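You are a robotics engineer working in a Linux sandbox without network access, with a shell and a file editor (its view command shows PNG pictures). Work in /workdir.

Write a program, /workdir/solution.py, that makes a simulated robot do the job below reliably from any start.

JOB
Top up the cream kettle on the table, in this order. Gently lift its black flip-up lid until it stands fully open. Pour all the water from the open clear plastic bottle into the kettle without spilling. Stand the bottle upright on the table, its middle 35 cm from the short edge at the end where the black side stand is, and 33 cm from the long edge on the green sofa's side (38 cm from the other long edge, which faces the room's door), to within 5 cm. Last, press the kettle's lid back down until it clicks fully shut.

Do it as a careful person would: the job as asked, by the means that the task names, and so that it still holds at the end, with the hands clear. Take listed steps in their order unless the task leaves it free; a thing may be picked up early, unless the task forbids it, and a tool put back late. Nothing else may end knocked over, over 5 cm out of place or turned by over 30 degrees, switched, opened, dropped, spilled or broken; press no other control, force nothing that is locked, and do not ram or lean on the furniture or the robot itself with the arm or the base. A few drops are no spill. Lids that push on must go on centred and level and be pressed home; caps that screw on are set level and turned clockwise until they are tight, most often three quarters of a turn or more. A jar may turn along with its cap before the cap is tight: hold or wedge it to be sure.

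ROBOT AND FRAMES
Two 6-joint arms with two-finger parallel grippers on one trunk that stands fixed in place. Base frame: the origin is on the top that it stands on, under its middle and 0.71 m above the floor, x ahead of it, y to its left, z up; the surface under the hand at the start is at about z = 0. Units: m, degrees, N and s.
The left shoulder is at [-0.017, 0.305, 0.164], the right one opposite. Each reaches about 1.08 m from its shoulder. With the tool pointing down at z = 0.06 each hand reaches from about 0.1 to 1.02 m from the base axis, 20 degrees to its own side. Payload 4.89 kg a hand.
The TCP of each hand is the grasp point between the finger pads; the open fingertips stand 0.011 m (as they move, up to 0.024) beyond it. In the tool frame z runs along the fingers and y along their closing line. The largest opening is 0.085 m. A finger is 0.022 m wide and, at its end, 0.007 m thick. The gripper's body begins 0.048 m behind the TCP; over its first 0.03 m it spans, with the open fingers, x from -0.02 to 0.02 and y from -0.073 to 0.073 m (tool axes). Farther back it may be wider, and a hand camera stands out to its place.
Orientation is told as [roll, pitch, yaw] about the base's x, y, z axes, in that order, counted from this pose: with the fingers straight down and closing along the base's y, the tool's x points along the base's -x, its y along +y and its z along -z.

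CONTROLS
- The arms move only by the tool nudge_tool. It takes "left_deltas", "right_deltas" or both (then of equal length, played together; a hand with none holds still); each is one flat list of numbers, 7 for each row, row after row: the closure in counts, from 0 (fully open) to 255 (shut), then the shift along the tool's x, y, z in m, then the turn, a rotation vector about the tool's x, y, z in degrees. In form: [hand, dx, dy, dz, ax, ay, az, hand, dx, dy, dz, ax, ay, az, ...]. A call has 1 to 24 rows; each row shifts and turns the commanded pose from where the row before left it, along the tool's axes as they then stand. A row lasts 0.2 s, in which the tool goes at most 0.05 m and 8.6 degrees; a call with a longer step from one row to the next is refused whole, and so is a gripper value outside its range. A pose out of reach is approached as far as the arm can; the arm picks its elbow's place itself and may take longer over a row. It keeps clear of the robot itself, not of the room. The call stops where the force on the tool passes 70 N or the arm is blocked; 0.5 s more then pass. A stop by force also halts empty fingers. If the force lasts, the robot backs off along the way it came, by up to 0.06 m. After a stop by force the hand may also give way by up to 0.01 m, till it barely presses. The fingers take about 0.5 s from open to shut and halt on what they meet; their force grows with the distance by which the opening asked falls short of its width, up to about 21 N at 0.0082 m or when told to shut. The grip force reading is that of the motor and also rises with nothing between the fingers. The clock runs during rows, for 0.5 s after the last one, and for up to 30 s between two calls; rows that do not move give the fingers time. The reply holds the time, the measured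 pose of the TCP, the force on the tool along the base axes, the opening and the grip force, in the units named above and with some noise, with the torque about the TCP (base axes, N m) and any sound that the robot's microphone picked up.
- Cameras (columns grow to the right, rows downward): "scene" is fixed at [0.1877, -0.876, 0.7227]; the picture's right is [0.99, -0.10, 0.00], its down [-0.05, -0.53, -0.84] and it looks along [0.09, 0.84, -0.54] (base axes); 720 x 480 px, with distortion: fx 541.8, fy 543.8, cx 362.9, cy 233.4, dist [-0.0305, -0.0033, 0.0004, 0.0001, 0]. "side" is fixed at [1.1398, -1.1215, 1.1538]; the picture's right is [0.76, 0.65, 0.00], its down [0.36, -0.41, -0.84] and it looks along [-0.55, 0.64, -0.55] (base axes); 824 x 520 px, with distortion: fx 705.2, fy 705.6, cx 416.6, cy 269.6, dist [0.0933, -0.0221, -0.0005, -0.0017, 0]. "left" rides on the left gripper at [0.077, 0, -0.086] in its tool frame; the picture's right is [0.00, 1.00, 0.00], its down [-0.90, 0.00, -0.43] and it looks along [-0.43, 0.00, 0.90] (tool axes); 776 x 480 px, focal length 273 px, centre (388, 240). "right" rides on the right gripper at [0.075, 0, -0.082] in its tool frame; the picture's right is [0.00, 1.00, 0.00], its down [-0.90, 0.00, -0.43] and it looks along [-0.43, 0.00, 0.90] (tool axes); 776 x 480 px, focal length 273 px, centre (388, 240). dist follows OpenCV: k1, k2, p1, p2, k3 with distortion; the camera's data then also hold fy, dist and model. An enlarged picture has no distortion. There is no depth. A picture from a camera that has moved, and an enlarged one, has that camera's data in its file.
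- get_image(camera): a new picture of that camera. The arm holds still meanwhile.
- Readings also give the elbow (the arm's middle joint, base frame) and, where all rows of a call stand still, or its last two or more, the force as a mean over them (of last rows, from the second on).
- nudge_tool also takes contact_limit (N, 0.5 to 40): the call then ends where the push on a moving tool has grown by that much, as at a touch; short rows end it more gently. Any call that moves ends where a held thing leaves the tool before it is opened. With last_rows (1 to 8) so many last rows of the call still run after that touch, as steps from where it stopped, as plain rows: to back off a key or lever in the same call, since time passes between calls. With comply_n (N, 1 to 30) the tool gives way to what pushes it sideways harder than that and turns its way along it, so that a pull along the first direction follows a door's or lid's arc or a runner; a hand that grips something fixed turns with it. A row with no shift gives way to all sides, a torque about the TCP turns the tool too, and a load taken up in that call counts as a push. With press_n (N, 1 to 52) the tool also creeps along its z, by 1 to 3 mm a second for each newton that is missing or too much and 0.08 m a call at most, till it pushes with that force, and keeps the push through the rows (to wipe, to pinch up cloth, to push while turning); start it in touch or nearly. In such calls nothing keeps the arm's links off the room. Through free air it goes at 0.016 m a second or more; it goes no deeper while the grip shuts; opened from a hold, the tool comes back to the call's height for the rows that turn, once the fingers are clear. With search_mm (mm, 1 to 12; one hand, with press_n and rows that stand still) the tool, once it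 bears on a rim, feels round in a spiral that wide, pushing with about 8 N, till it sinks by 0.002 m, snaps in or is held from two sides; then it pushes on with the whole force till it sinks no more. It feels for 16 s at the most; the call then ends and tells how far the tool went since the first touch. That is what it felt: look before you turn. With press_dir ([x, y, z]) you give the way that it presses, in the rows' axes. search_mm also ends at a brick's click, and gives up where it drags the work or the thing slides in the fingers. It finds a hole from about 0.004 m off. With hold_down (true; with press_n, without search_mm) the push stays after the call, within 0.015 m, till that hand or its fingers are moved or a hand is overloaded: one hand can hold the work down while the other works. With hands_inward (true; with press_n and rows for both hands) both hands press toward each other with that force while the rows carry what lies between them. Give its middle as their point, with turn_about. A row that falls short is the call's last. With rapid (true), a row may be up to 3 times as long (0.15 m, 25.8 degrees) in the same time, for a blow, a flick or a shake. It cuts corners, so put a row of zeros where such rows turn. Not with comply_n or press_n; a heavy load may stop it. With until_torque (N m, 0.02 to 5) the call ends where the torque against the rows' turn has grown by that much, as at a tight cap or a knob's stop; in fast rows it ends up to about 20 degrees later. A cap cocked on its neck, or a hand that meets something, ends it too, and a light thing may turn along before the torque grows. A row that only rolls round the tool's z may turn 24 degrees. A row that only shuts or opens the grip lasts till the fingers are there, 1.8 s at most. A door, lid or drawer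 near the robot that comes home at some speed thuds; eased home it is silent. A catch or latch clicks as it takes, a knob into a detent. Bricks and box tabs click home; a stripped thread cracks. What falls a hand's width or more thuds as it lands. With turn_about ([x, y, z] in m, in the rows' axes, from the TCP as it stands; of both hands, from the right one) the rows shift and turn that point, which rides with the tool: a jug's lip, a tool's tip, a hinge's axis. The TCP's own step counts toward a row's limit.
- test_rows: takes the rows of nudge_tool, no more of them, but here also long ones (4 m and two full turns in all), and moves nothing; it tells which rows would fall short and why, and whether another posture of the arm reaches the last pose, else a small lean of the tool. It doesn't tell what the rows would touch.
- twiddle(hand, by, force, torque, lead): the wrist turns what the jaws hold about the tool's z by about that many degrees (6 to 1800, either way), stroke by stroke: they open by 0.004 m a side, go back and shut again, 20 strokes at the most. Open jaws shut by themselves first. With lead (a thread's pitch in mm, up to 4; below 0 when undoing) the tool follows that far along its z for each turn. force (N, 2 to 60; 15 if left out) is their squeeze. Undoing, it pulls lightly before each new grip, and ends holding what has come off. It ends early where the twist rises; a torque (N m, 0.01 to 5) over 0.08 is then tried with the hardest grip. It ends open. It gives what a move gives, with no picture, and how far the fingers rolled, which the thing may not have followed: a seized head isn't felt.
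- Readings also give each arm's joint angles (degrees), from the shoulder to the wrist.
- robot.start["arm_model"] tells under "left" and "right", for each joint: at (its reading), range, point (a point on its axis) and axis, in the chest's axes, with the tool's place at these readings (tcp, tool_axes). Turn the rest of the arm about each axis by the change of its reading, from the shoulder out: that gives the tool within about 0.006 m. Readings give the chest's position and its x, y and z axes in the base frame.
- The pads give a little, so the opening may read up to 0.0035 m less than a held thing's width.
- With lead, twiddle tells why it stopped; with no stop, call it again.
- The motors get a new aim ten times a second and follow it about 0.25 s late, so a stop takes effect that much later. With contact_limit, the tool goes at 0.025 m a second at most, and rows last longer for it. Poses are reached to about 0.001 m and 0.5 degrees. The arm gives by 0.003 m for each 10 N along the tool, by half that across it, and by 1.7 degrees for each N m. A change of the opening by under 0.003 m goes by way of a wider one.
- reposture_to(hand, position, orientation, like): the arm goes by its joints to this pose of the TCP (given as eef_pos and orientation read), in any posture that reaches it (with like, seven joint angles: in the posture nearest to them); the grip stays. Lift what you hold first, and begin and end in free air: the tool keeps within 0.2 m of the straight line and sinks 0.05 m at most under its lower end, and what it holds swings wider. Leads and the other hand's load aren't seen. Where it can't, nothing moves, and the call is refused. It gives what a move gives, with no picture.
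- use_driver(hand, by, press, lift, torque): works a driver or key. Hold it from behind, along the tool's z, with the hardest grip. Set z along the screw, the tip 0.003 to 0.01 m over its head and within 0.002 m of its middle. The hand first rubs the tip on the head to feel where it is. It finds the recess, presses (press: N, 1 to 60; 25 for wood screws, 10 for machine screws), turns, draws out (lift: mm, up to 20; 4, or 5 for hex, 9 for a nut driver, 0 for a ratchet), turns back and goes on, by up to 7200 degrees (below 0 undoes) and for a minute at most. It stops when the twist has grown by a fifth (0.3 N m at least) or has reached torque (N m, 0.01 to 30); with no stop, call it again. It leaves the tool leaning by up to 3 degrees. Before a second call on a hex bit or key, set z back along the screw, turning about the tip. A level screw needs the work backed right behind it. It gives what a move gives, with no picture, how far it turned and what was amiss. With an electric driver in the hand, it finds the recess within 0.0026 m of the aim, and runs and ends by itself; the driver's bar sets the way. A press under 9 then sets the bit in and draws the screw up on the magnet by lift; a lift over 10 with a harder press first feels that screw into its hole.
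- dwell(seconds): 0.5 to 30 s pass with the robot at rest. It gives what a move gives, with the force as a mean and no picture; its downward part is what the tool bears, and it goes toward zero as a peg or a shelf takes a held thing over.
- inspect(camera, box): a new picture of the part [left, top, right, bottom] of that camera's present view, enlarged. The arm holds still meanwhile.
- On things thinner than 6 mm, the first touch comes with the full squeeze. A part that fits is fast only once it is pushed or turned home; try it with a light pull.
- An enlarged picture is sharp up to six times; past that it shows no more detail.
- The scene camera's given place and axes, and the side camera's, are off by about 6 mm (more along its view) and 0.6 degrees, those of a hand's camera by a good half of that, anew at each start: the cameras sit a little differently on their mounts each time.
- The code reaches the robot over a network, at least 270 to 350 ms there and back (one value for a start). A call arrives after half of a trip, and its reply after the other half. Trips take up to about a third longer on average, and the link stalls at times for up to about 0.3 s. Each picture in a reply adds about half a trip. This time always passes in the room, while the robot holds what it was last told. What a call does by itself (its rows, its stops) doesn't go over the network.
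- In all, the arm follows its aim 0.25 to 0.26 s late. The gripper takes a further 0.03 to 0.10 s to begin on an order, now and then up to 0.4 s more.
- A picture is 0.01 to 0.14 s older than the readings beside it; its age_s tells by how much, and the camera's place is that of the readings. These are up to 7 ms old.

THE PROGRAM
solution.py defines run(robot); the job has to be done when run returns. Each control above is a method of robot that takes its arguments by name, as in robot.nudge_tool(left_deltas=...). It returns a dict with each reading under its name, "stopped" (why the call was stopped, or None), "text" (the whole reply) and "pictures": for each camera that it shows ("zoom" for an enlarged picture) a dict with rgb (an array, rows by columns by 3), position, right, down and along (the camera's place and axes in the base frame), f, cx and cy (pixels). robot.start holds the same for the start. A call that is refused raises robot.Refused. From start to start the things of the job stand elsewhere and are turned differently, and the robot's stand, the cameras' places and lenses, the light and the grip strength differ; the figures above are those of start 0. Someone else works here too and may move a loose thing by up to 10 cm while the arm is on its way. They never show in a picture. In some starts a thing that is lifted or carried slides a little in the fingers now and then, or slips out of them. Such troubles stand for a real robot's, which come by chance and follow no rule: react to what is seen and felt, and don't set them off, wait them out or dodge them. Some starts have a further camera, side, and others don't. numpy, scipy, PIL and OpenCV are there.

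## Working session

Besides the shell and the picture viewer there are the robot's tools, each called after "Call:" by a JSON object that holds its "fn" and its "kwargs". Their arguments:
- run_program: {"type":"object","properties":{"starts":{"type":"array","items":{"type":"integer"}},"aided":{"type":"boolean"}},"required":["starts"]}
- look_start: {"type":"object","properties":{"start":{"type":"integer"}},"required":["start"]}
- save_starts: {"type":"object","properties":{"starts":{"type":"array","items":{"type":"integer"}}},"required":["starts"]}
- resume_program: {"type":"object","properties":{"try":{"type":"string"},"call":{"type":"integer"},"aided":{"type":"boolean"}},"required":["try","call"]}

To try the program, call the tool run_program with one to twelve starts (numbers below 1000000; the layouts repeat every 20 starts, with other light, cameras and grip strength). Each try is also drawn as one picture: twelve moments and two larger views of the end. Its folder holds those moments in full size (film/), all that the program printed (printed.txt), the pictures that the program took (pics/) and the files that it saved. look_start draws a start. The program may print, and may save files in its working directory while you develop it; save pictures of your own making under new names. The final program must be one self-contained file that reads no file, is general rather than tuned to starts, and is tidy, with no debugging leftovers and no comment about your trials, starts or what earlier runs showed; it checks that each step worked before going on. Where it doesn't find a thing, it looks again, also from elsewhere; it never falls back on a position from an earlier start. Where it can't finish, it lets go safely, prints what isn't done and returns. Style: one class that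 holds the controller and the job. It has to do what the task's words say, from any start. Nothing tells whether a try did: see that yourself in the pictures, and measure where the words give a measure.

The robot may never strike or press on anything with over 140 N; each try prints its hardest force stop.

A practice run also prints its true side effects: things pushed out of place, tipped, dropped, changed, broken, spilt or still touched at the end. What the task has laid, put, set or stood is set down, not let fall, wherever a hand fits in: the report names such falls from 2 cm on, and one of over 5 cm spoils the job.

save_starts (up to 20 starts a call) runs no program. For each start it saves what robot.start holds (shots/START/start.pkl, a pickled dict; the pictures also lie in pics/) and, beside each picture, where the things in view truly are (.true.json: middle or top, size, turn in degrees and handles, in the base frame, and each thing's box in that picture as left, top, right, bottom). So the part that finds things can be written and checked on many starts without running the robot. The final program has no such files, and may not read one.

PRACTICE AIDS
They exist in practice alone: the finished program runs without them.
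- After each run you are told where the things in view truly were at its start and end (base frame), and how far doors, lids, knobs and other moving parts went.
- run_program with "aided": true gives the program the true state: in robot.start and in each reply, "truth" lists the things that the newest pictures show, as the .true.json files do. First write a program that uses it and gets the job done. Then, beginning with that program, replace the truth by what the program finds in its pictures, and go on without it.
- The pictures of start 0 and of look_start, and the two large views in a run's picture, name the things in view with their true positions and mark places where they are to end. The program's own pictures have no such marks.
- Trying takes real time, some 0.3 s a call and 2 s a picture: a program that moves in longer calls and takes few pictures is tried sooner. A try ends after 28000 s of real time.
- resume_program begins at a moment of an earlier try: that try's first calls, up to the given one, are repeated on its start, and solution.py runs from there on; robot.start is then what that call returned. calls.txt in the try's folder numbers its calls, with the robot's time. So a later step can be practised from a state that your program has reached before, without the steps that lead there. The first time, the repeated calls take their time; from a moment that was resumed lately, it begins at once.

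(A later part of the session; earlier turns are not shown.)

```bash
cd /workdir && cut -c1-260 runs/005_start2/trace.txt; cat cam.py truth.py sheet.py
```

```text
  2.8 l 9  [0.0, -0.3, 0.0] 0.085 lid -0.0 k [0.143, 0.136, 0.098] b [0.383, -0.026, 0.107] 0  
  5.9 r 9  [-0.5, 0.8, -0.2] 0.0852 lid -0.0 k [0.143, 0.136, 0.098] b [0.383, -0.026, 0.107] 0  
table {'name': 'table', 'top': [0.148, 0.22, 0.0], 'size': [1.48, 0.453], 'yaw': 90.0}
  9.6 r 10  [0.0, 0.4, -0.4] 0.0852 lid -0.0 k [0.143, 0.136, 0.098] b [0.383, -0.026, 0.107] 0  
  13.2 l 14  [0.6, -0.4, -0.1] 0.085 lid -0.0 k [0.143, 0.136, 0.098] b [0.383, -0.026, 0.107] 0  
  16.9 l 14  [0.3, 0.2, -0.3] 0.085 lid -0.0 k [0.143, 0.136, 0.098] b [0.383, -0.026, 0.107] 0  
  19.9 l 8  [0.2, -0.2, -0.3] 0.085 lid -0.0 k [0.143, 0.136, 0.098] b [0.383, -0.026, 0.107] 0  
  22.5 l 6  [0.2, 0.4, -0.3] 0.0504 lid -0.0 k [0.143, 0.136, 0.098] b [0.383, -0.026, 0.107] 0  
  24.1 l 4  [0.7, 0.6, -0.6] 0.0504 lid -0.0 k [0.143, 0.136, 0.098] b [0.383, -0.026, 0.107] 0  
  25.7 l 3  [1.6, -2.5, 0.2] 0.0237 lid 0.0 k [0.143, 0.136, 0.098] b [0.383, -0.026, 0.107] 0  
  27.8 l 6  [1.6, -5.1, -0.2] 0.0237 lid 9.0 k [0.143, 0.136, 0.098] b [0.383, -0.026, 0.107] 0  
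  30.4 l 9  [0.7, -2.3, 0.4] 0.0237 lid 22.4 k [0.143, 0.136, 0.098] b [0.383, -0.026, 0.107] 0  
  33.0 l 9  [-3.0, 3.3, 2.3] 0.0237 lid 36.6 k [0.143, 0.136, 0.098] b [0.383, -0.026, 0.107] 0  
  35.7 l 9  [-1.0, 1.8, 0.0] 0.0237 lid 50.7 k [0.143, 0.136, 0.098] b [0.383, -0.026, 0.107] 0  
  38.4 l 9  [0.3, -1.1, 0.3] 0.0237 lid 64.1 k [0.144, 0.136, 0.098] b [0.383, -0.026, 0.107] 0  
  40.8 l 8  [-1.0, 2.5, 1.1] 0.0237 lid 76.3 k [0.144, 0.136, 0.098] b [0.383, -0.026, 0.107] 0  
  42.8 l 6  [-3.3, -1.0, 0.3] 0.0237 lid 82.0 k [0.145, 0.137, 0.098] b [0.383, -0.026, 0.107] 0  
  45.2 l 3  [0.4, -1.1, 0.8] 0.0853 lid 82.0 k [0.144, 0.136, 0.098] b [0.383, -0.026, 0.107] 0  
  47.8 l 8  [0.3, 0.0, 0.2] 0.0853 lid 82.0 k [0.144, 0.136, 0.098] b [0.383, -0.026, 0.107] 0  
pours {('left', 12.0): np.float64(24.459262845147126), ('left', 24.0): np.float64(27.30599177696206), ('right', 12.0): np.float64(38.93938544240259), ('right', 24.0): np.float64(35.75705368181772)} ('right', 12.0)
  55.8 l 13  [-1.6, 0.6, 0.9] 0.0853 lid 82.0 k [0.144, 0.136, 0.098] b [0.383, -0.026, 0.107] 0  
  61.0 r 21  [-0.1, -0.2, -0.2] 0.0852 lid 82.0 k [0.144, 0.136, 0.098] b [0.383, -0.026, 0.107] 0  
  64.0 r 8  [0.2, -0.6, 0.7] 0.0852 lid 82.0 k [0.144, 0.136, 0.098] b [0.383, -0.026, 0.107] 0  
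  67.3 r 9  [-0.1, 0.4, -0.2] 0.0852 lid 82.0 k [0.144, 0.136, 0.098] b [0.383, -0.026, 0.107] 0  
  70.2 r 8  [0.9, -0.8, 0.6] 0.0852 lid 82.0 k [0.144, 0.136, 0.098] b [0.383, -0.026, 0.107] 0  
  71.9 r 4  [-0.1, -0.9, 0.0] 0.0852 lid 82.0 k [0.144, 0.136, 0.098] b [0.383, -0.026, 0.107] 0  
  75.4 r 3  [0.1, 0.3, -1.0] 0.0717 lid 82.0 k [0.144, 0.136, 0.098] b [0.383, -0.026, 0.107] 0  
  77.0 r 3  [0.8, 0.3, 0.5] 0.0607 lid 82.0 k [0.144, 0.136, 0.098] b [0.382, -0.025, 0.107] 0  
  79.5 r 8  [-0.5, 0.9, -1.4] 0.0607 lid 82.0 k [0.144, 0.136, 0.098] b [0.381, -0.027, 0.139] 0 [26. -0. -1.] 
load [0.0017 0.0004 0.0002] {'name': 'water bottle', 'centre': [0.381, -0.027, 0.14], 'size': [0.064, 0.064, 0.213], 'yaw': -96.0, 'tilt': 0, 'foot_top_z': [0.034, 0.247]}
  85.0 r 16  [-0.3, -0.3, -1.2] 0.06 lid 82.0 k [0.144, 0.136, 0.098] b [0.115, -0.028, 0.223] 1 [25.  0. -2.] 
load [-0.0012 -0.0009 -0.0008] {'name': 'water bottle', 'centre': [0.115, -0.028, 0.223], 'size': [0.064, 0.064, 0.213], 'yaw': -102.0, 'tilt': 1, 'foot_top_z': [0.116, 0.33]}
  89.5 l 14  [0.3, -0.3, -0.2] 0.0853 lid 82.0 k [0.144, 0.136, 0.098] b [0.115, -0.028, 0.223] 1  
  93.8 r 15  [0.0, 0.1, -1.7] 0.06 lid 82.0 k [0.144, 0.136, 0.098] b [0.096, -0.011, 0.22] 30 [26.  0. -3.] 
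  97.7 r 15  [-0.4, 0.2, -2.5] 0.06 lid 82.0 k [0.144, 0.136, 0.098] b [0.054, 0.02, 0.228] 55 [25.  1. -2.] 
load [-0.0003 -0.0002 -0.0005] {'name': 'water bottle', 'centre': [0.054, 0.02, 0.228], 'size': [0.064, 0.064, 0.213], 'yaw': -139.0, 'tilt': 55, 'foot_top_z': [0.137, 0.32]}
weight 1.19
  105.9 r 20  [-0.5, 0.1, -1.5] 0.06 lid 82.0 k [0.144, 0.136, 0.098] b [0.052, 0.016, 0.234] 75 [25. -0. -2.] 
75 weight 1.51
  111.5 r 12  [-0.2, 0.5, -2.1] 0.06 lid 82.0 k [0.144, 0.136, 0.098] b [0.05, 0.014, 0.241] 85 [25. -0. -2.] 
85 weight 1.4100000000000001
  117.6 r 12  [0.1, 0.9, -1.2] 0.06 lid 81.9 k [0.144, 0.136, 0.098] b [0.052, 0.015, 0.252] 95 [25. -0. -2.] 
95 weight 1.21
  123.1 r 12  [0.3, 0.1, -0.3] 0.06 lid 81.9 k [0.144, 0.136, 0.098] b [0.055, 0.022, 0.262] 105 [25. -0. -2.] 
105 weight 0.27999999999999997
  129.9 r 18  [0.5, -0.2, -0.3] 0.06 lid 81.8 k [0.144, 0.136, 0.098] b [0.063, 0.038, 0.285] 122 [25. -1. -2.] 
122.0 weight 0.21000000000000002
weight 0.14 0.11000000000000001
  141.7 r 20  [-0.1, 0.2, 0.3] 0.06 lid 81.8 k [0.144, 0.136, 0.098] b [0.056, 0.02, 0.228] 56 [26.  0. -2.] 
  146.5 r 20  [-0.1, -0.3, -0.2] 0.06 lid 81.8 k [0.144, 0.136, 0.098] b [0.115, -0.03, 0.224] 1 [25.  0. -2.] 
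weight 0.27
  152.1 l 12  [-0.8, 0.9, 0.1] 0.0853 lid 81.8 k [0.144, 0.136, 0.098] b [0.115, -0.03, 0.224] 1  
  155.8 r 14  [0.1, 0.5, -0.4] 0.06 lid 81.8 k [0.144, 0.136, 0.098] b [0.248, -0.2, 0.142] 1 [25.  0. -2.] 
load [0.0004 0.0005 0.0004] {'name': 'water bottle', 'centre': [0.248, -0.2, 0.142], 'size': [0.064, 0.064, 0.213], 'yaw': -102.0, 'tilt': 1, 'foot_top_z': [0.035, 0.249]}
  158.5 r 7  [-0.1, 0.2, -0.8] 0.06 lid 81.8 k [0.144, 0.136, 0.098] b [0.251, -0.199, 0.119] 1 [25.  0. -2.] 
  162.2 r 14  [0.8, -0.6, -0.3] 0.06 lid 81.8 k [0.144, 0.136, 0.098] b [0.249, -0.199, 0.107] 0 [25.  0. -2.] 
  163.6 r 14 stopped in row 3 (right hand): the force on the tool changed by as muc [-0.8, 0.5, 0.0] 0.06 lid 81.8 k [0.144, 0.136, 0.098] b [0.249, -0.199, 0.107] 0 [26.  0. -2.] 
  165.2 r 3  [0.2, 0.6, 0.1] 0.0703 lid 81.8 k [0.144, 0.136, 0.098] b [0.249, -0.199, 0.107] 0 [26.  0. -2.] 
  166.9 r 3  [0.5, 0.8, -0.7] 0.0852 lid 81.8 k [0.144, 0.136, 0.098] b [0.249, -0.199, 0.107] 0  
  170.1 r 12  [0.2, 0.7, 0.4] 0.0852 lid 81.8 k [0.144, 0.136, 0.098] b [0.249, -0.199, 0.107] 0  
  176.1 r 22  [-0.1, -0.2, -0.8] 0.0848 lid 81.8 k [0.144, 0.136, 0.098] b [0.249, -0.199, 0.107] 0  
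  179.8 l 14  [-0.2, 0.7, 0.2] 0.0853 lid 81.8 k [0.144, 0.136, 0.098] b [0.249, -0.199, 0.107] 0  
  182.7 l 8  [0.0, -0.4, -0.3] 0.0853 lid 81.8 k [0.144, 0.136, 0.098] b [0.249, -0.199, 0.107] 0  
  185.5 l 6  [-0.6, 0.5, 0.1] 0.0506 lid 81.8 k [0.144, 0.136, 0.098] b [0.249, -0.199, 0.107] 0  
  187.1 l 4  [-0.1, -0.2, 0.1] 0.0506 lid 81.8 k [0.144, 0.136, 0.098] b [0.249, -0.199, 0.107] 0  
  188.8 l 3  [0.5, 0.0, 3.7] 0.0236 lid 82.0 k [0.144, 0.136, 0.098] b [0.249, -0.199, 0.107] 0  
  191.4 l 9  [-1.0, 1.8, 0.5] 0.0236 lid 67.7 k [0.144, 0.136, 0.098] b [0.249, -0.199, 0.107] 0  
  194.1 l 9  [0.8, -1.8, -0.3] 0.0236 lid 53.9 k [0.144, 0.137, 0.098] b [0.249, -0.199, 0.107] 0  
  197.7 l 9  [1.8, 1.1, -0.6] 0.0236 lid 39.5 k [0.144, 0.137, 0.098] b [0.249, -0.199, 0.107] 0  
  200.3 l 9  [4.7, -1.1, 0.0] 0.0236 lid 26.1 k [0.144, 0.137, 0.098] b [0.249, -0.199, 0.107] 0  
  202.9 l 9  [0.8, 2.8, 0.1] 0.0236 lid 12.2 k [0.144, 0.137, 0.098] b [0.249, -0.199, 0.107] 0  
  204.9 l 6  [-0.8, -4.6, 0.2] 0.0236 lid 4.3 k [0.144, 0.137, 0.098] b [0.249, -0.199, 0.107] 0  
  206.8 l 5  [2.2, 3.6, 3.9] 0.0236 lid -0.0 k [0.144, 0.137, 0.098] b [0.249, -0.199, 0.107] 0  ['heard: click']
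  209.6 l 3  [0.0, -0.2, -0.5] 0.0498 lid -0.0 k [0.144, 0.137, 0.098] b [0.249, -0.199, 0.107] 0  
  211.6 l 6  [-0.3, 0.7, 0.6] 0.0498 lid -0.0 k [0.144, 0.137, 0.098] b [0.249, -0.199, 0.107] 0  
  213.5 l 3  [0.1, -0.4, 0.0] 0.0001 lid -0.0 k [0.144, 0.137, 0.098] b [0.249, -0.199, 0.107] 0  
  217.1 l 14  [-0.2, -0.2, 0.7] 0.0001 lid -0.0 k [0.144, 0.137, 0.098] b [0.249, -0.199, 0.107] 0  
  220.2 l 14 stopped in row 11 (left hand): the force on the tool changed by as muc [-0.2, 1.5, -0.2] 0.0001 lid -0.0 k [0.144, 0.137, 0.098] b [0.249, -0.199, 0.107] 0  
  222.8 l 9  [1.3, -0.2, -1.0] 0.0001 lid -0.0 k [0.144, 0.137, 0.098] b [0.249, -0.199, 0.107] 0  
  224.8 l 3  [0.6, 0.2, 0.8] 0.0852 lid -0.0 k [0.144, 0.137, 0.098] b [0.249, -0.199, 0.107] 0  
  229.0 l 14  [0.6, -0.7, -0.5] 0.0852 lid -0.0 k [0.144, 0.137, 0.098] b [0.249, -0.199, 0.107] 0  
  230.7 r 4  [-0.6, 0.2, 1.0] 0.0848 lid -0.0 k [0.144, 0.137, 0.098] b [0.249, -0.199, 0.107] 0  
import json, numpy as np, cv2
def load(f):
    f=f[:-4] if f.endswith('.png') else f
    d=json.load(open(f+'.json')); d={k:(np.array(v) if isinstance(v,list) else v) for k,v in d.items()}
    d['rgb']=cv2.imread(f+'.png')[:,:,::-1].copy(); return d
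def proj(c,P):
    D=np.asarray(P,float)-c['position']; z=D@c['along']; x=D@c['right']/z; y=D@c['down']/z
    if 'dist' in c:
        k1,k2,p1,p2,k3=c['dist']; r=x*x+y*y; g=1+r*(k1+r*(k2+r*k3))
        x,y=x*g+2*p1*x*y+p2*(r+2*x*x), y*g+p1*(r+2*y*y)+2*p2*x*y
    return np.stack([c['f']*x+c['cx'],c.get('fy',c['f'])*y+c['cy']],-1)
def plane(c,o,a,b,ra,rb,res=0.0005,grid=0.01,gamma=0.7):
    A,B=np.meshgrid(np.arange(*ra,res),np.arange(rb[1],rb[0],-res))
    uv=proj(c,np.array(o)+A[...,None]*np.array(a)+B[...,None]*np.array(b)).astype(np.float32)
    im=cv2.remap(c['rgb'][:,:,::-1],uv[...,0]-.5,uv[...,1]-.5,cv2.INTER_LINEAR); im=(255*(im/255.)**gamma).astype(np.uint8)
    o2=im.copy()
    for t in np.arange(np.ceil(ra[0]/grid),ra[1]/grid):
        x=int(round((t*grid-ra[0])/res)); cv2.line(o2,(x,0),(x,im.shape[0]),(0,255,255) if t%5==0 else (255,255,255),1)
        if t%5==0: cv2.putText(im,f'{t*grid:.2f}',(x+2,12),0,0.4,(0,255,255),1)
    for t in np.arange(np.ceil(rb[0]/grid),rb[1]/grid):
        y=int(round((rb[1]-t*grid)/res)); cv2.line(o2,(0,y),(im.shape[1],y),(0,255,255) if t%5==0 else (255,255,255),1)
        if t%5==0: cv2.putText(im,f'{t*grid:.2f}',(2,y-2),0,0.4,(0,255,255),1)
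    return cv2.addWeighted(im,0.8,o2,0.2,0)
def hcat(ims):
    h=max(i.shape[0] for i in ims); return np.hstack([np.pad(i,((0,h-i.shape[0]),(0,4),(0,0))) for i in ims])
import pickle, json, glob, numpy as np
TABLE={0:(0.148,0.02),11:(0.148,0.07),13:(0.148,-0.03),18:(0.148,-0.03)}
def layout(i):
    T={}
    for f in glob.glob(f'/workdir/shots/{i%20}/pics/*.true.json'):
        for t in json.load(open(f))['things']: T[t['name']]=t
    top=T['table']['top'][:2] if 'table' in T else TABLE[i%20]
    return (*T['kettle lid']['centre'][:2],T['kettle']['yaw']), tuple(T['water bottle']['centre'][:2]), (top[0]-0.228,top[1]-0.77,0.)
def start(i): return pickle.load(open(f'/workdir/shots/{i}/start.pkl','rb'))
import sys, cv2, numpy as np, os
# sheet.py out cols w files...
out,cols,w=sys.argv[1],int(sys.argv[2]),int(sys.argv[3]); ims=[]
h=int(w*0.62)
for f in sys.argv[4:]:
    im=cv2.imread(f); k=min(w/im.shape[1],h/im.shape[0]); im=cv2.resize(im,None,fx=k,fy=k,interpolation=cv2.INTER_AREA)
    im=(255*(im/255.)**0.75).astype(np.uint8)
    c=np.zeros((h,w,3),np.uint8); c[:im.shape[0],:im.shape[1]]=im[:h,:w]; cv2.putText(c,os.path.basename(f)[:-4],(4,16),0,0.5,(0,255,255),1); ims.append(c)
while len(ims)%cols: ims.append(np.zeros((h,w,3),np.uint8))
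cv2.imwrite(out,np.vstack([np.hstack(ims[i:i+cols]) for i in range(0,len(ims),cols)]))
```

```bash
cd /workdir && for i in 0 3 4 5 6; do echo == $i; grep -E "weight|^load|pours|heard|slip|left the|table" runs/005_start$i/trace.txt | cut -c1-220; done
```

```text
== 0
table None
pours {('left', 12.0): np.float64(5.645821019842453), ('left', 24.0): np.float64(7.348403237139538), ('right', 12.0): np.float64(6.8644329333944745), ('right', 24.0): np.float64(9.546418567953786)} ('right', 12.0)
load [ 0.0006 -0.0002  0.0008] {'name': 'water bottle', 'centre': [0.42, -0.324, 0.144], 'size': [0.064, 0.064, 0.213], 'yaw': -52.0, 'tilt': 0, 'foot_top_z': [0.037, 0.25]}
load [-0.0002  0.0008 -0.0008] {'name': 'water bottle', 'centre': [0.13, 0.167, 0.223], 'size': [0.064, 0.064, 0.213], 'yaw': -37.0, 'tilt': 0, 'foot_top_z': [0.117, 0.33]}
load [-0.0003 -0.      0.0005] {'name': 'water bottle', 'centre': [0.14, 0.135, 0.227], 'size': [0.064, 0.064, 0.213], 'yaw': -21.0, 'tilt': 55, 'foot_top_z': [0.129, 0.325]}
weight 1.5499999999999998
75 weight 1.5299999999999998
85 weight 1.4
95 weight 1.2999999999999998
105 weight 0.55
122.0 weight 0.36
weight 0.38 0.31
weight 0.43000000000000005
load [-0.0001 -0.001   0.0002] {'name': 'water bottle', 'centre': [0.247, -0.399, 0.143], 'size': [0.064, 0.064, 0.213], 'yaw': -52.0, 'tilt': 0, 'foot_top_z': [0.036, 0.249]}
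  223.2 l 5  [-3.5, -5.7, 7.0] 0.0238 lid -0.0 k [0.189, -0.008, 0.098] b [0.251, -0.4, 0.107] 0  ['heard: click']
== 3
table {'name': 'table', 'top': [0.149, 0.02, 0.0], 'size': [1.48, 0.453], 'yaw': 90.0}
pours {('left', 12.0): np.float64(50.10755327940967), ('left', 24.0): np.float64(46.66194096578769), ('right', 12.0): np.float64(6.294898146642947), ('right', 24.0): np.float64(14.667467071849035)} ('right', 12.0)
load [-0.0002  0.0004 -0.0245] {'name': 'water bottle', 'centre': [0.394, -0.29, 0.117], 'size': [0.064, 0.064, 0.213], 'yaw': 51.0, 'tilt': 1, 'foot_top_z': [0.011, 0.224]}
load [ 0.0006 -0.0007  0.0003] {'name': 'water bottle', 'centre': [0.221, -0.338, 0.224], 'size': [0.064, 0.064, 0.213], 'yaw': -1.0, 'tilt': 0, 'foot_top_z': [0.118, 0.331]}
load [-0.0039  0.0008 -0.0055] {'name': 'water bottle', 'centre': [0.186, -0.315, 0.223], 'size': [0.064, 0.064, 0.213], 'yaw': -11.0, 'tilt': 55, 'foot_top_z': [0.13, 0.315]}
weight 1.32
75 weight 1.68
85 weight 1.48
95 weight 1.28
105 weight 0.3
122.0 weight 0.33999999999999997
weight 0.13 0.22999999999999998
weight 0.2
load [-0.0107  0.      0.0061] {'name': 'water bottle', 'centre': [0.26, -0.393, 0.149], 'size': [0.064, 0.064, 0.213], 'yaw': 23.0, 'tilt': 2, 'foot_top_z': [0.042, 0.257]}
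  195.0 r 5  [1.0, 3.6, 2.0] 0.0236 lid -0.0 k [0.195, -0.162, 0.098] b [0.247, -0.402, 0.107] 0  ['heard: click']
== 4
table {'name': 'table', 'top': [0.148, 0.22, 0.0], 'size': [1.48, 0.453], 'yaw': 90.0}
pours {('left', 12.0): np.float64(21.0923277036301), ('left', 24.0): np.float64(24.71813663185317), ('right', 12.0): np.float64(9.34864235143233), ('right', 24.0): np.float64(10.20210306309291)} ('right', 12.0)
load [ 0.0004 -0.0001 -0.0004] {'name': 'water bottle', 'centre': [0.433, 0.017, 0.141], 'size': [0.064, 0.064, 0.213], 'yaw': -173.0, 'tilt': 0, 'foot_top_z': [0.034, 0.248]}
load [-0.0015  0.0004 -0.0009] {'name': 'water bottle', 'centre': [0.121, -0.148, 0.222], 'size': [0.064, 0.064, 0.213], 'yaw': -171.0, 'tilt': 1, 'foot_top_z': [0.115, 0.329]}
load [-0.0002 -0.0008 -0.    ] {'name': 'water bottle', 'centre': [0.136, -0.123, 0.226], 'size': [0.064, 0.064, 0.213], 'yaw': 175.0, 'tilt': 55, 'foot_top_z': [0.129, 0.324]}
weight 1.85
75 weight 3.41
85 weight 5.42
95 weight 1.31
105 weight 0.56
122.0 weight 0.38
weight 0.46 0.42000000000000004
weight 0.34
load [-0.0003  0.0005 -0.0004] {'name': 'water bottle', 'centre': [0.251, -0.201, 0.141], 'size': [0.064, 0.064, 0.213], 'yaw': -161.0, 'tilt': 0, 'foot_top_z': [0.034, 0.248]}
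  208.1 l 5  [-1.2, -0.8, -0.4] 0.0235 lid 0.1 k [0.224, -0.004, 0.098] b [0.25, -0.2, 0.107] 0  ['heard: click']
== 5
table {'name': 'table', 'top': [0.148, 0.02, 0.0], 'size': [1.48, 0.453], 'yaw': 90.0}
pours {('left', 12.0): np.float64(17.083330014893438), ('left', 24.0): np.float64(15.329142211741562), ('right', 12.0): np.float64(5.954243109208555), ('right', 24.0): np.float64(7.913288444572801)} ('right', 12.0)
load [0.0015 0.0001 0.0006] {'name': 'water bottle', 'centre': [0.575, -0.368, 0.142], 'size': [0.064, 0.064, 0.213], 'yaw': -165.0, 'tilt': 1, 'foot_top_z': [0.034, 0.249]}
load [-0.0009 -0.0008 -0.0012] {'name': 'water bottle', 'centre': [0.268, -0.272, 0.223], 'size': [0.064, 0.064, 0.213], 'yaw': -112.0, 'tilt': 0, 'foot_top_z': [0.116, 0.33]}
load [0.0008 0.0005 0.001 ] {'name': 'water bottle', 'centre': [0.257, -0.241, 0.229], 'size': [0.064, 0.064, 0.213], 'yaw': -128.0, 'tilt': 55, 'foot_top_z': [0.131, 0.327]}
weight 0.97
75 weight 1.24
85 weight 1.18
95 weight 0.8599999999999999
105 weight 0.21000000000000002
122.0 weight 0.18
weight 0.21000000000000002 -0.04999999999999999
weight 0.08000000000000002
load [-0.0007 -0.0002  0.0004] {'name': 'water bottle', 'centre': [0.251, -0.399, 0.141], 'size': [0.064, 0.064, 0.213], 'yaw': -112.0, 'tilt': 0, 'foot_top_z': [0.034, 0.247]}
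  202.2 l 5  [-1.8, 2.7, 1.5] 0.0236 lid -0.0 k [0.209, -0.099, 0.098] b [0.25, -0.401, 0.107] 0  ['heard: click']
== 6
table {'name': 'table', 'top': [0.149, -0.03, 0.0], 'size': [1.48, 0.453], 'yaw': 90.0}
pours {('left', 12.0): np.float64(35.256741353356645), ('left', 24.0): np.float64(34.49832968796897), ('right', 12.0): np.float64(5.876585213686399), ('right', 24.0): np.float64(8.89184438119694)} ('right', 12.0)
load [ 0.001  -0.0001 -0.0008] {'name': 'water bottle', 'centre': [0.562, -0.135, 0.14], 'size': [0.064, 0.064, 0.213], 'yaw': -111.0, 'tilt': 0, 'foot_top_z': [0.034, 0.247]}
load [-0.0062  0.0002 -0.0099] {'name': 'water bottle', 'centre': [0.041, -0.121, 0.212], 'size': [0.064, 0.064, 0.213], 'yaw': 0.0, 'tilt': 4, 'foot_top_z': [0.103, 0.321]}
load [ 0.0008 -0.      0.0004] {'name': 'water bottle', 'centre': [0.073, -0.134, 0.227], 'size': [0.064, 0.064, 0.213], 'yaw': 11.0, 'tilt': 55, 'foot_top_z': [0.134, 0.319]}
weight 1.34
75 weight 1.36
85 weight 1.43
95 weight 1.06
105 weight 0.41
122.0 weight 0.31
weight 0.25 0.35
weight 0.22
load [-0.0083 -0.0005 -0.0053] {'name': 'water bottle', 'centre': [0.256, -0.444, 0.136], 'size': [0.064, 0.064, 0.213], 'yaw': -30.0, 'tilt': 3, 'foot_top_z': [0.028, 0.245]}
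  223.4 r 5  [0.0, -0.8, 2.8] 0.0238 lid -0.0 k [0.218, -0.152, 0.098] b [0.246, -0.456, 0.107] 0  ['heard: click']
```

```bash
cd /workdir && for i in 3 4 6; do echo == $i; awk '/^pours/{p=1} p{print} /0.0852|0.0853|0.085 /{if(seen&&p){c++}} /^weight/{seen=1} c>4{exit}' runs/005_start$i/trace.txt | cut -c1-200 | grep -v "^load" ; done; ls runs/005_start4 runs/005_start4/film
```

```text
== 3
pours {('left', 12.0): np.float64(50.10755327940967), ('left', 24.0): np.float64(46.66194096578769), ('right', 12.0): np.float64(6.294898146642947), ('right', 24.0): np.float64(14.667467071849035)} ('
  53.5 r 11  [-0.4, 0.2, 0.0] 0.0853 lid 81.7 k [0.195, -0.162, 0.098] b [0.393, -0.289, 0.107] 0  
  56.6 r 8  [0.1, 0.3, -0.2] 0.0853 lid 81.7 k [0.195, -0.162, 0.098] b [0.393, -0.289, 0.107] 0  
  59.7 r 8  [-0.6, 0.2, -0.1] 0.0853 lid 81.7 k [0.195, -0.162, 0.098] b [0.393, -0.289, 0.107] 0  
  62.8 r 8  [0.5, -0.4, -0.5] 0.0853 lid 81.7 k [0.195, -0.162, 0.098] b [0.393, -0.289, 0.107] 0  
  64.4 r 4  [-0.2, 0.2, -0.6] 0.0853 lid 81.7 k [0.195, -0.162, 0.098] b [0.393, -0.289, 0.107] 0  
  67.9 r 3  [-0.4, 1.1, -0.7] 0.072 lid 81.7 k [0.195, -0.162, 0.098] b [0.393, -0.289, 0.107] 0  
  69.6 r 3  [0.3, 1.0, 1.3] 0.06 lid 81.7 k [0.195, -0.162, 0.098] b [0.393, -0.29, 0.107] 0  
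  72.6 r 8  [0.3, -0.3, -1.5] 0.0592 lid 81.7 k [0.195, -0.162, 0.098] b [0.394, -0.29, 0.118] 1 [ 3. -0.  2.] 
  77.7 r 14  [-0.1, -0.1, -0.5] 0.0592 lid 81.7 k [0.195, -0.162, 0.098] b [0.221, -0.338, 0.224] 0 [2. 0. 3.] 
  83.0 l 17  [0.6, -0.6, 0.1] 0.0854 lid 81.7 k [0.195, -0.162, 0.098] b [0.221, -0.338, 0.224] 0  
  87.2 r 14  [0.2, -0.4, -1.6] 0.0592 lid 81.7 k [0.195, -0.162, 0.098] b [0.205, -0.328, 0.218] 28 [3. 0. 2.] 
  90.9 r 14  [0.5, -0.3, -1.7] 0.0592 lid 81.7 k [0.195, -0.162, 0.098] b [0.186, -0.315, 0.223] 55 [-4. -0.  0.] 
weight 1.32
  99.5 r 21  [0.8, -0.5, -0.5] 0.0592 lid 81.7 k [0.195, -0.162, 0.098] b [0.182, -0.319, 0.234] 75 [-4. -0.  1.] 
75 weight 1.68
  105.1 r 12  [-0.3, -0.3, -0.2] 0.0592 lid 81.7 k [0.195, -0.162, 0.098] b [0.182, -0.32, 0.239] 85 [-3.  1.  1.] 
85 weight 1.48
  111.3 r 12  [0.1, 0.1, -1.1] 0.0592 lid 81.7 k [0.195, -0.162, 0.098] b [0.182, -0.317, 0.249] 95 [-4.  1.  1.] 
95 weight 1.28
  116.9 r 12  [-0.1, 0.3, -1.0] 0.0592 lid 81.8 k [0.195, -0.162, 0.098] b [0.182, -0.311, 0.261] 105 [-4.  0.  1.] 
105 weight 0.3
  123.8 r 18  [0.5, 0.2, -0.4] 0.0592 lid 81.8 k [0.195, -0.162, 0.098] b [0.187, -0.289, 0.281] 122 [-0.  0. -5.] 
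122.0 weight 0.33999999999999997
weight 0.13 0.22999999999999998
  135.6 r 19  [0.2, 0.8, -0.2] 0.0592 lid 81.8 k [0.195, -0.162, 0.098] b [0.192, -0.306, 0.231] 59 [  1.   0. -11.] 
  140.2 r 19  [0.3, -0.7, -0.8] 0.0592 lid 81.8 k [0.195, -0.162, 0.098] b [0.231, -0.336, 0.23] 2 [  0.   0. -12.] 
weight 0.2
  146.9 l 17  [-0.3, 0.0, 0.3] 0.0854 lid 81.8 k [0.195, -0.162, 0.098] b [0.231, -0.336, 0.23] 2  
  149.5 r 8  [0.2, 0.7, -0.5] 0.0592 lid 81.8 k [0.195, -0.162, 0.098] b [0.259, -0.393, 0.15] 2 [  1.   0. -11.] 
  152.8 r 9  [-0.1, -1.4, -0.4] 0.0592 lid 81.8 k [0.195, -0.162, 0.098] b [0.251, -0.401, 0.119] 2 [  1.  -0. -12.] 
  156.2 r 23 stopped in row 13 (right hand): the force on the tool changed by as mu [0.7, -0.2, 0.1] 0.0592 lid 81.8 k [0.195, -0.162, 0.098] b [0.251, -0.4, 0.107] 2 [  0.  -0. -12.] 
  157.9 r 3  [0.1, -1.1, -0.9] 0.0701 lid 81.8 k [0.195, -0.162, 0.098] b [0.247, -0.403, 0.107] 0 [ 1. -0. -8.] 
  159.6 r 3  [0.3, -0.4, 0.3] 0.0854 lid 81.8 k [0.195, -0.162, 0.098] b [0.247, -0.402, 0.107] 0  
  162.9 r 12  [0.1, -0.6, 0.4] 0.0854 lid 81.8 k [0.195, -0.162, 0.098] b [0.247, -0.402, 0.107] 0  
  168.2 r 15  [-0.9, -0.2, 0.1] 0.0854 lid 81.8 k [0.195, -0.162, 0.098] b [0.247, -0.402, 0.107] 0  
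  171.2 r 8  [-0.1, 0.3, 0.9] 0.0854 lid 81.8 k [0.195, -0.162, 0.098] b [0.247, -0.402, 0.107] 0  
  173.8 r 6  [0.3, 0.5, -0.6] 0.0501 lid 81.8 k [0.195, -0.162, 0.098] b [0.247, -0.402, 0.107] 0  
  175.5 r 4  [0.5, -0.5, -0.2] 0.0501 lid 81.8 k [0.195, -0.162, 0.098] b [0.247, -0.402, 0.107] 0  
  177.7 r 3  [0.8, 0.5, 0.6] 0.0238 lid 81.8 k [0.195, -0.162, 0.098] b [0.247, -0.402, 0.107] 0  
  180.3 r 9  [2.5, -1.2, 0.5] 0.0236 lid 67.7 k [0.195, -0.162, 0.098] b [0.247, -0.402, 0.107] 0  
  183.2 r 9  [-0.8, 2.6, -0.6] 0.0236 lid 53.8 k [0.195, -0.162, 0.098] b [0.247, -0.402, 0.107] 0  
  185.9 r 9  [2.9, -0.9, 0.7] 0.0236 lid 40.1 k [0.195, -0.162, 0.098] b [0.247, -0.402, 0.107] 0  
  188.5 r 9  [-1.9, 2.8, 0.8] 0.0236 lid 25.7 k [0.195, -0.162, 0.098] b [0.247, -0.402, 0.107] 0  
  191.0 r 8  [-1.4, 4.3, 0.4] 0.0236 lid 12.0 k [0.195, -0.162, 0.098] b [0.247, -0.402, 0.107] 0  
  193.1 r 6  [3.2, -1.7, -0.3] 0.0236 lid 4.4 k [0.195, -0.162, 0.098] b [0.247, -0.402, 0.107] 0  
  195.0 r 5  [1.0, 3.6, 2.0] 0.0236 lid -0.0 k [0.195, -0.162, 0.098] b [0.247, -0.402, 0.107] 0  ['heard: click']
  197.2 r 3  [0.9, 0.8, 1.0] 0.0499 lid -0.0 k [0.195, -0.162, 0.098] b [0.247, -0.402, 0.107] 0  
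  199.2 r 6  [0.1, 0.0, -0.9] 0.0499 lid -0.0 k [0.195, -0.162, 0.098] b [0.247, -0.402, 0.107] 0  
  201.1 r 3  [0.3, 0.3, 0.3] 0.0 lid -0.0 k [0.195, -0.162, 0.098] b [0.247, -0.402, 0.107] 0  
  204.8 r 14  [0.4, 0.0, 0.3] 0.0 lid -0.0 k [0.195, -0.162, 0.098] b [0.247, -0.402, 0.107] 0  
  207.9 r 14 stopped in row 11 (right hand): the force on the tool changed by as mu [-0.4, -0.5, 0.4] 0.0 lid -0.0 k [0.195, -0.162, 0.098] b [0.247, -0.402, 0.107] 0  
  210.6 r 9  [-0.6, 0.1, 0.2] 0.0 lid -0.0 k [0.195, -0.162, 0.098] b [0.247, -0.402, 0.107] 0  
  212.8 r 3  [0.1, 1.0, 0.5] 0.0853 lid -0.0 k [0.195, -0.162, 0.098] b [0.247, -0.402, 0.107] 0  
  217.1 r 13  [-0.3, -1.0, -0.4] 0.0853 lid -0.0 k [0.195, -0.162, 0.098] b [0.247, -0.402, 0.107] 0  
== 4
pours {('left', 12.0): np.float64(21.0923277036301), ('left', 24.0): np.float64(24.71813663185317), ('right', 12.0): np.float64(9.34864235143233), ('right', 24.0): np.float64(10.20210306309291)} ('rig
  51.8 l 15  [-1.0, 0.7, 0.4] 0.0854 lid 81.9 k [0.224, -0.004, 0.098] b [0.434, 0.018, 0.107] 0  
  57.1 r 21  [0.4, 0.9, 1.1] 0.0851 lid 81.9 k [0.224, -0.004, 0.098] b [0.434, 0.018, 0.107] 0  
  60.3 r 9  [0.7, 0.4, -0.2] 0.0851 lid 81.9 k [0.224, -0.004, 0.098] b [0.434, 0.018, 0.107] 0  
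  63.5 r 9  [-0.2, -0.5, 0.2] 0.0851 lid 81.9 k [0.224, -0.004, 0.098] b [0.434, 0.018, 0.107] 0  
  66.7 r 9  [-0.4, 1.1, 0.6] 0.0851 lid 81.9 k [0.224, -0.004, 0.098] b [0.434, 0.018, 0.107] 0  
  68.4 r 4  [0.3, 1.3, -0.6] 0.0851 lid 81.9 k [0.224, -0.004, 0.098] b [0.434, 0.018, 0.107] 0  
  71.9 r 3  [-0.3, 0.0, -0.3] 0.0719 lid 81.9 k [0.224, -0.004, 0.098] b [0.434, 0.018, 0.107] 0  
  73.5 r 3  [0.6, -0.3, 0.6] 0.061 lid 81.9 k [0.224, -0.004, 0.098] b [0.433, 0.018, 0.107] 0  
  76.0 r 8  [0.0, 0.2, -1.6] 0.061 lid 81.9 k [0.224, -0.004, 0.098] b [0.433, 0.017, 0.141] 0 [26.  0. -2.] 
  85.2 r 21  [-0.1, -0.2, -1.1] 0.0604 lid 81.9 k [0.224, -0.004, 0.098] b [0.121, -0.148, 0.222] 1 [24. -0. -3.] 
  89.9 l 15  [0.0, -1.2, 0.3] 0.0854 lid 81.9 k [0.224, -0.004, 0.098] b [0.121, -0.148, 0.222] 1  
  95.7 r 22  [-0.6, -0.2, -1.6] 0.0608 lid 81.9 k [0.224, -0.004, 0.098] b [0.136, -0.123, 0.226] 55 [24.  0. -3.] 
weight 1.85
  102.8 r 14  [-0.5, 0.0, -2.1] 0.0608 lid 81.9 k [0.224, -0.004, 0.098] b [0.133, -0.125, 0.23] 66 [25.  0. -3.] 
  106.4 r 14  [7.1, 5.1, -3.3] 0.0608 lid 81.9 k [0.224, -0.004, 0.098] b [0.133, -0.126, 0.234] 75 [24. -0. -3.] ['the right upper arm leant on something, up to 8 N']
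75 weight 3.41
  113.0 r 16  [4.2, 7.1, -6.3] 0.0608 lid 81.9 k [0.224, -0.004, 0.098] b [0.131, -0.128, 0.241] 84 [25. -0. -3.] ['the right upper arm leant on something, up to 15 N']
85 weight 5.42
  119.4 r 13  [-0.6, -0.1, -1.2] 0.0608 lid 81.9 k [0.224, -0.004, 0.098] b [0.13, -0.128, 0.25] 96 [24.  0. -3.] ['the right upper arm leant on something, up to 11 N']
95 weight 1.31
  125.2 r 13  [0.3, 0.2, -0.3] 0.0608 lid 81.8 k [0.224, -0.004, 0.098] b [0.136, -0.122, 0.261] 105 [24.  0. -3.] 
105 weight 0.56
  131.9 r 18  [0.1, -0.3, -0.5] 0.0608 lid 81.8 k [0.224, -0.004, 0.098] b [0.144, -0.103, 0.285] 122 [25. -0. -3.] 
122.0 weight 0.38
weight 0.46 0.42000000000000004
  143.8 r 20  [0.3, -0.2, 0.0] 0.0608 lid 81.8 k [0.224, -0.004, 0.098] b [0.132, -0.125, 0.23] 65 [25. -0. -3.] ['the right upper arm leant on something, up to 12 N']
  148.7 r 20  [-0.2, -0.4, -0.5] 0.0608 lid 81.8 k [0.224, -0.004, 0.098] b [0.119, -0.151, 0.224] 0 [24.  0. -4.] 
weight 0.34
  154.9 l 15  [-0.2, -0.2, -0.8] 0.0854 lid 81.8 k [0.224, -0.004, 0.098] b [0.119, -0.151, 0.224] 0  
  158.0 r 11  [0.3, 0.5, 0.5] 0.06 lid 81.8 k [0.224, -0.004, 0.098] b [0.251, -0.201, 0.141] 0 [24.  0. -4.] 
  160.8 r 7  [-1.1, -0.8, -0.2] 0.06 lid 81.8 k [0.224, -0.004, 0.098] b [0.25, -0.2, 0.119] 0 [24.  0. -4.] 
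  164.4 r 14  [-0.9, 0.5, -0.8] 0.06 lid 81.8 k [0.224, -0.004, 0.098] b [0.25, -0.2, 0.108] 0 [24.  0. -4.] 
  165.9 r 14 stopped in row 3 (right hand): the force on the tool changed by as muc [-0.6, 0.0, 0.4] 0.06 lid 81.8 k [0.224, -0.004, 0.098] b [0.25, -0.2, 0.107] 0 [25. -0. -4.] 
  167.5 r 3  [-0.9, -0.1, -0.8] 0.0701 lid 81.8 k [0.224, -0.004, 0.098] b [0.25, -0.2, 0.107] 0 [25. -0. -4.] 
  169.2 r 3  [0.0, -0.2, 0.0] 0.0849 lid 81.8 k [0.224, -0.004, 0.098] b [0.25, -0.2, 0.107] 0  
  172.4 r 12  [0.2, -0.5, 0.8] 0.0849 lid 81.8 k [0.224, -0.004, 0.098] b [0.25, -0.2, 0.107] 0  
  178.3 r 22  [0.0, 0.1, -0.1] 0.0849 lid 81.8 k [0.224, -0.004, 0.098] b [0.25, -0.2, 0.107] 0  
  182.2 l 15  [-0.1, -0.6, 1.3] 0.0854 lid 81.8 k [0.224, -0.004, 0.098] b [0.25, -0.2, 0.107] 0  
  185.2 l 8  [0.1, -0.5, -0.6] 0.0854 lid 81.8 k [0.224, -0.004, 0.098] b [0.25, -0.2, 0.107] 0  
  187.8 l 6  [-0.4, 0.5, 0.3] 0.0505 lid 81.8 k [0.224, -0.004, 0.098] b [0.25, -0.2, 0.107] 0  
  189.5 l 4  [0.3, 0.3, -0.4] 0.0505 lid 81.8 k [0.224, -0.004, 0.098] b [0.25, -0.2, 0.107] 0  
  191.1 l 3  [-0.5, 0.4, 0.8] 0.0235 lid 82.0 k [0.224, -0.004, 0.098] b [0.25, -0.2, 0.107] 0  
  193.8 l 9  [-0.4, -0.4, 2.9] 0.0235 lid 69.6 k [0.224, -0.004, 0.098] b [0.25, -0.2, 0.107] 0  
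  196.4 l 9  [-1.3, 3.0, -0.2] 0.0235 lid 54.7 k [0.224, -0.004, 0.098] b [0.25, -0.2, 0.107] 0  
  199.1 l 9  [2.4, -3.8, -0.7] 0.0235 lid 40.9 k [0.224, -0.004, 0.098] b [0.25, -0.2, 0.107] 0  
  201.8 l 9  [-0.9, -0.9, 1.0] 0.0235 lid 26.8 k [0.224, -0.004, 0.098] b [0.25, -0.2, 0.107] 0  
  204.2 l 8  [-3.2, -1.1, 0.5] 0.0235 lid 12.7 k [0.224, -0.004, 0.098] b [0.25, -0.2, 0.107] 0  
  206.3 l 6  [-1.2, 3.5, -0.2] 0.0235 lid 4.7 k [0.224, -0.004, 0.098] b [0.25, -0.2, 0.107] 0  
  208.1 l 5  [-1.2, -0.8, -0.4] 0.0235 lid 0.1 k [0.224, -0.004, 0.098] b [0.25, -0.2, 0.107] 0  ['heard: click']
  209.8 l 3  [-0.7, 0.3, -0.4] 0.05 lid -0.0 k [0.224, -0.004, 0.098] b [0.25, -0.2, 0.107] 0  
  211.8 l 6  [0.9, -0.2, 0.1] 0.05 lid -0.0 k [0.224, -0.004, 0.098] b [0.25, -0.2, 0.107] 0  
  213.6 l 3  [1.6, 0.2, 0.2] 0.0001 lid -0.0 k [0.224, -0.004, 0.098] b [0.25, -0.2, 0.107] 0  
  217.3 l 14  [-0.2, 0.6, -0.7] 0.0001 lid -0.0 k [0.224, -0.004, 0.098] b [0.25, -0.2, 0.107] 0  
  220.6 l 14 stopped in row 12 (left hand): the force on the tool changed by as muc [0.4, 0.1, -0.3] 0.0001 lid -0.0 k [0.224, -0.004, 0.098] b [0.25, -0.2, 0.107] 0  
  223.2 l 9  [0.0, 0.0, 0.0] 0.0001 lid -0.0 k [0.224, -0.004, 0.098] b [0.25, -0.2, 0.107] 0  
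  225.3 l 3  [0.0, 0.5, -0.2] 0.0852 lid -0.0 k [0.224, -0.004, 0.098] b [0.25, -0.2, 0.107] 0  
  229.9 l 16  [0.9, -0.4, -0.2] 0.0852 lid -0.0 k [0.224, -0.004, 0.098] b [0.25, -0.2, 0.107] 0  
== 6
pours {('left', 12.0): np.float64(35.256741353356645), ('left', 24.0): np.float64(34.49832968796897), ('right', 12.0): np.float64(5.876585213686399), ('right', 24.0): np.float64(8.89184438119694)} ('r
  52.9 r 15  [0.0, -0.4, 0.1] 0.0852 lid 82.0 k [0.218, -0.152, 0.098] b [0.562, -0.136, 0.107] 0  
  56.4 r 11  [-0.7, 0.2, -0.1] 0.0852 lid 82.0 k [0.218, -0.152, 0.098] b [0.562, -0.136, 0.107] 0  
  59.2 r 8  [0.5, -0.3, -0.2] 0.0852 lid 82.0 k [0.218, -0.152, 0.098] b [0.562, -0.136, 0.107] 0  
  62.3 r 9  [-0.3, -0.1, 0.1] 0.0852 lid 82.0 k [0.218, -0.152, 0.098] b [0.562, -0.136, 0.107] 0  
  63.9 r 4  [0.1, 0.5, 0.0] 0.0852 lid 82.0 k [0.218, -0.152, 0.098] b [0.562, -0.136, 0.107] 0  
  67.2 r 3  [0.2, 0.1, -0.6] 0.0718 lid 82.0 k [0.218, -0.152, 0.098] b [0.562, -0.136, 0.107] 0  
  69.3 r 3  [0.1, -0.4, 4.1] 0.059 lid 82.0 k [0.218, -0.152, 0.098] b [0.562, -0.136, 0.107] 0  
  71.7 r 8  [0.1, -0.6, -2.1] 0.059 lid 82.0 k [0.218, -0.152, 0.098] b [0.562, -0.135, 0.14] 0 [25.  0. -1.] 
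  81.7 r 19  [-1.2, 0.4, -2.3] 0.059 lid 82.0 k [0.218, -0.152, 0.098] b [0.29, -0.039, 0.256] 4 [14. -0. -5.] 
  86.3 r 19  [-0.4, 0.7, -1.7] 0.059 lid 82.0 k [0.218, -0.152, 0.098] b [0.041, -0.122, 0.212] 4 [15. -0. -4.] 
  91.3 l 17  [0.1, 0.0, 0.2] 0.0855 lid 82.0 k [0.218, -0.152, 0.098] b [0.041, -0.121, 0.212] 4  
  97.2 r 23  [0.0, -0.6, -2.5] 0.059 lid 82.0 k [0.218, -0.152, 0.098] b [0.073, -0.134, 0.227] 55 [15. -0. -5.] 
weight 1.34
  105.1 r 20  [0.5, -0.2, -1.2] 0.059 lid 82.0 k [0.218, -0.152, 0.098] b [0.065, -0.13, 0.234] 75 [14.  1. -4.] 
75 weight 1.36
  110.6 r 12  [0.5, 0.0, -1.8] 0.059 lid 82.0 k [0.218, -0.152, 0.098] b [0.064, -0.131, 0.241] 85 [15.  0. -5.] 
85 weight 1.43
  116.5 r 12  [0.8, 0.1, -1.9] 0.059 lid 82.0 k [0.218, -0.152, 0.098] b [0.065, -0.131, 0.249] 95 [14. -0. -5.] 
95 weight 1.06
  122.0 r 12  [0.7, -0.2, -0.2] 0.059 lid 81.9 k [0.218, -0.152, 0.098] b [0.073, -0.133, 0.263] 105 [14.  0. -5.] 
105 weight 0.41
  128.7 r 18  [0.0, -1.3, 0.3] 0.059 lid 81.8 k [0.218, -0.152, 0.098] b [0.09, -0.138, 0.284] 122 [15. -0. -4.] 
122.0 weight 0.31
weight 0.25 0.35
  140.0 r 19  [-0.9, -0.9, 0.0] 0.059 lid 81.8 k [0.218, -0.152, 0.098] b [0.068, -0.131, 0.228] 61 [14.  0. -5.] 
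  144.6 r 19  [1.2, -0.2, -0.2] 0.059 lid 81.8 k [0.218, -0.152, 0.098] b [0.039, -0.124, 0.223] 4 [14.  0. -5.] 
weight 0.22
  151.1 l 17  [-0.2, 0.6, -0.5] 0.0855 lid 81.8 k [0.218, -0.152, 0.098] b [0.039, -0.124, 0.223] 4  
  173.0 r 18  [-0.9, 0.1, -0.7] 0.059 lid 81.8 k [0.218, -0.152, 0.098] b [0.279, -0.002, 0.221] 4 [ 10.   0. -10.] 
  177.4 r 18  [1.0, -0.4, -0.2] 0.059 lid 81.8 k [0.218, -0.152, 0.098] b [0.436, -0.237, 0.15] 4 [11.  0. -9.] 
  181.8 r 18  [-1.5, 0.6, -0.3] 0.0583 lid 81.8 k [0.218, -0.152, 0.098] b [0.256, -0.444, 0.136] 3 [  8.   0. -12.] 
  184.4 r 7  [0.0, -0.3, 0.7] 0.0583 lid 81.8 k [0.218, -0.152, 0.098] b [0.251, -0.451, 0.119] 4 [  9.  -0. -11.] 
  187.9 r 14 stopped in row 14 (right hand): the force on the tool changed by as mu [-0.4, -0.6, 0.8] 0.0583 lid 81.8 k [0.218, -0.152, 0.098] b [0.251, -0.451, 0.108] 4 [  9.  -0. -11.] 
  189.5 r 3  [0.3, 0.6, 0.1] 0.0705 lid 81.8 k [0.218, -0.152, 0.098] b [0.248, -0.454, 0.107] 2 [ 9. -0. -7.] 
  191.1 r 3  [-0.5, -0.2, 0.0] 0.0854 lid 81.8 k [0.218, -0.152, 0.098] b [0.246, -0.456, 0.107] 0  
  194.2 r 12  [0.1, 0.6, 0.1] 0.0854 lid 81.8 k [0.218, -0.152, 0.098] b [0.246, -0.456, 0.107] 0  
  198.4 r 14  [0.1, 0.8, -0.4] 0.0854 lid 81.8 k [0.218, -0.152, 0.098] b [0.246, -0.456, 0.107] 0  
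  201.3 r 8  [-0.2, -0.7, 0.0] 0.0854 lid 81.8 k [0.218, -0.152, 0.098] b [0.246, -0.456, 0.107] 0  
  203.7 r 6  [0.1, 0.0, 0.6] 0.0504 lid 81.8 k [0.218, -0.152, 0.098] b [0.246, -0.456, 0.107] 0  
  205.3 r 4  [-0.5, -0.1, -0.3] 0.0504 lid 81.8 k [0.218, -0.152, 0.098] b [0.246, -0.456, 0.107] 0  
  206.9 r 3  [-0.1, -0.7, -0.2] 0.0238 lid 81.7 k [0.218, -0.152, 0.098] b [0.246, -0.456, 0.107] 0  
  209.5 r 9  [0.3, -0.9, -0.3] 0.0238 lid 67.5 k [0.218, -0.152, 0.098] b [0.246, -0.456, 0.107] 0  
  212.1 r 9  [2.1, -1.3, -0.6] 0.0238 lid 54.1 k [0.218, -0.152, 0.098] b [0.246, -0.456, 0.107] 0  
  214.7 r 9  [0.2, 3.3, 0.9] 0.0238 lid 39.9 k [0.218, -0.152, 0.098] b [0.246, -0.456, 0.107] 0  
  217.2 r 9  [-0.5, -0.1, -0.5] 0.0238 lid 25.9 k [0.218, -0.152, 0.098] b [0.246, -0.456, 0.107] 0  
  219.6 r 8  [0.8, -1.5, -0.5] 0.0238 lid 12.1 k [0.218, -0.152, 0.098] b [0.246, -0.456, 0.107] 0  
  221.6 r 6  [1.9, -0.1, 0.5] 0.0238 lid 3.8 k [0.218, -0.152, 0.098] b [0.246, -0.456, 0.107] 0  
  223.4 r 5  [0.0, -0.8, 2.8] 0.0238 lid -0.0 k [0.218, -0.152, 0.098] b [0.246, -0.456, 0.107] 0  ['heard: click']
  225.0 r 3  [0.2, -0.2, 1.3] 0.05 lid -0.0 k [0.218, -0.152, 0.098] b [0.246, -0.456, 0.107] 0  
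  227.0 r 6  [-0.2, -0.1, 1.2] 0.05 lid -0.0 k [0.218, -0.152, 0.098] b [0.246, -0.456, 0.107] 0  
  228.8 r 3  [0.0, 0.1, 0.6] 0.0 lid -0.0 k [0.218, -0.152, 0.098] b [0.246, -0.456, 0.107] 0  
  232.3 r 14  [0.1, 0.5, -0.2] 0.0 lid -0.0 k [0.218, -0.152, 0.098] b [0.246, -0.456, 0.107] 0  
  235.6 r 14 stopped in row 12 (right hand): the force on the tool changed by as mu [-0.1, 0.0, 0.4] 0.0 lid -0.0 k [0.218, -0.152, 0.098] b [0.246, -0.456, 0.107] 0  
  238.1 r 9  [0.8, 0.1, 0.4] 0.0 lid -0.0 k [0.218, -0.152, 0.098] b [0.246, -0.456, 0.107] 0  
  240.1 r 3  [1.3, 0.0, 0.4] 0.0853 lid -0.0 k [0.218, -0.152, 0.098] b [0.246, -0.456, 0.107] 0  
  244.0 r 13  [0.3, 0.0, -0.1] 0.0853 lid -0.0 k [0.218, -0.152, 0.098] b [0.246, -0.456, 0.107] 0  
runs/005_start4:
calls.txt
film
film.png
log.pkl
pics
printed.txt
solution.py
trace.txt

runs/005_start4/film:
00_0s.png
01_12s.png
02_31s.png
03_52s.png
04_70s.png
05_85s.png
06_109s.png
07_122s.png
08_155s.png
09_179s.png
10_214s.png
11_230s.png
```

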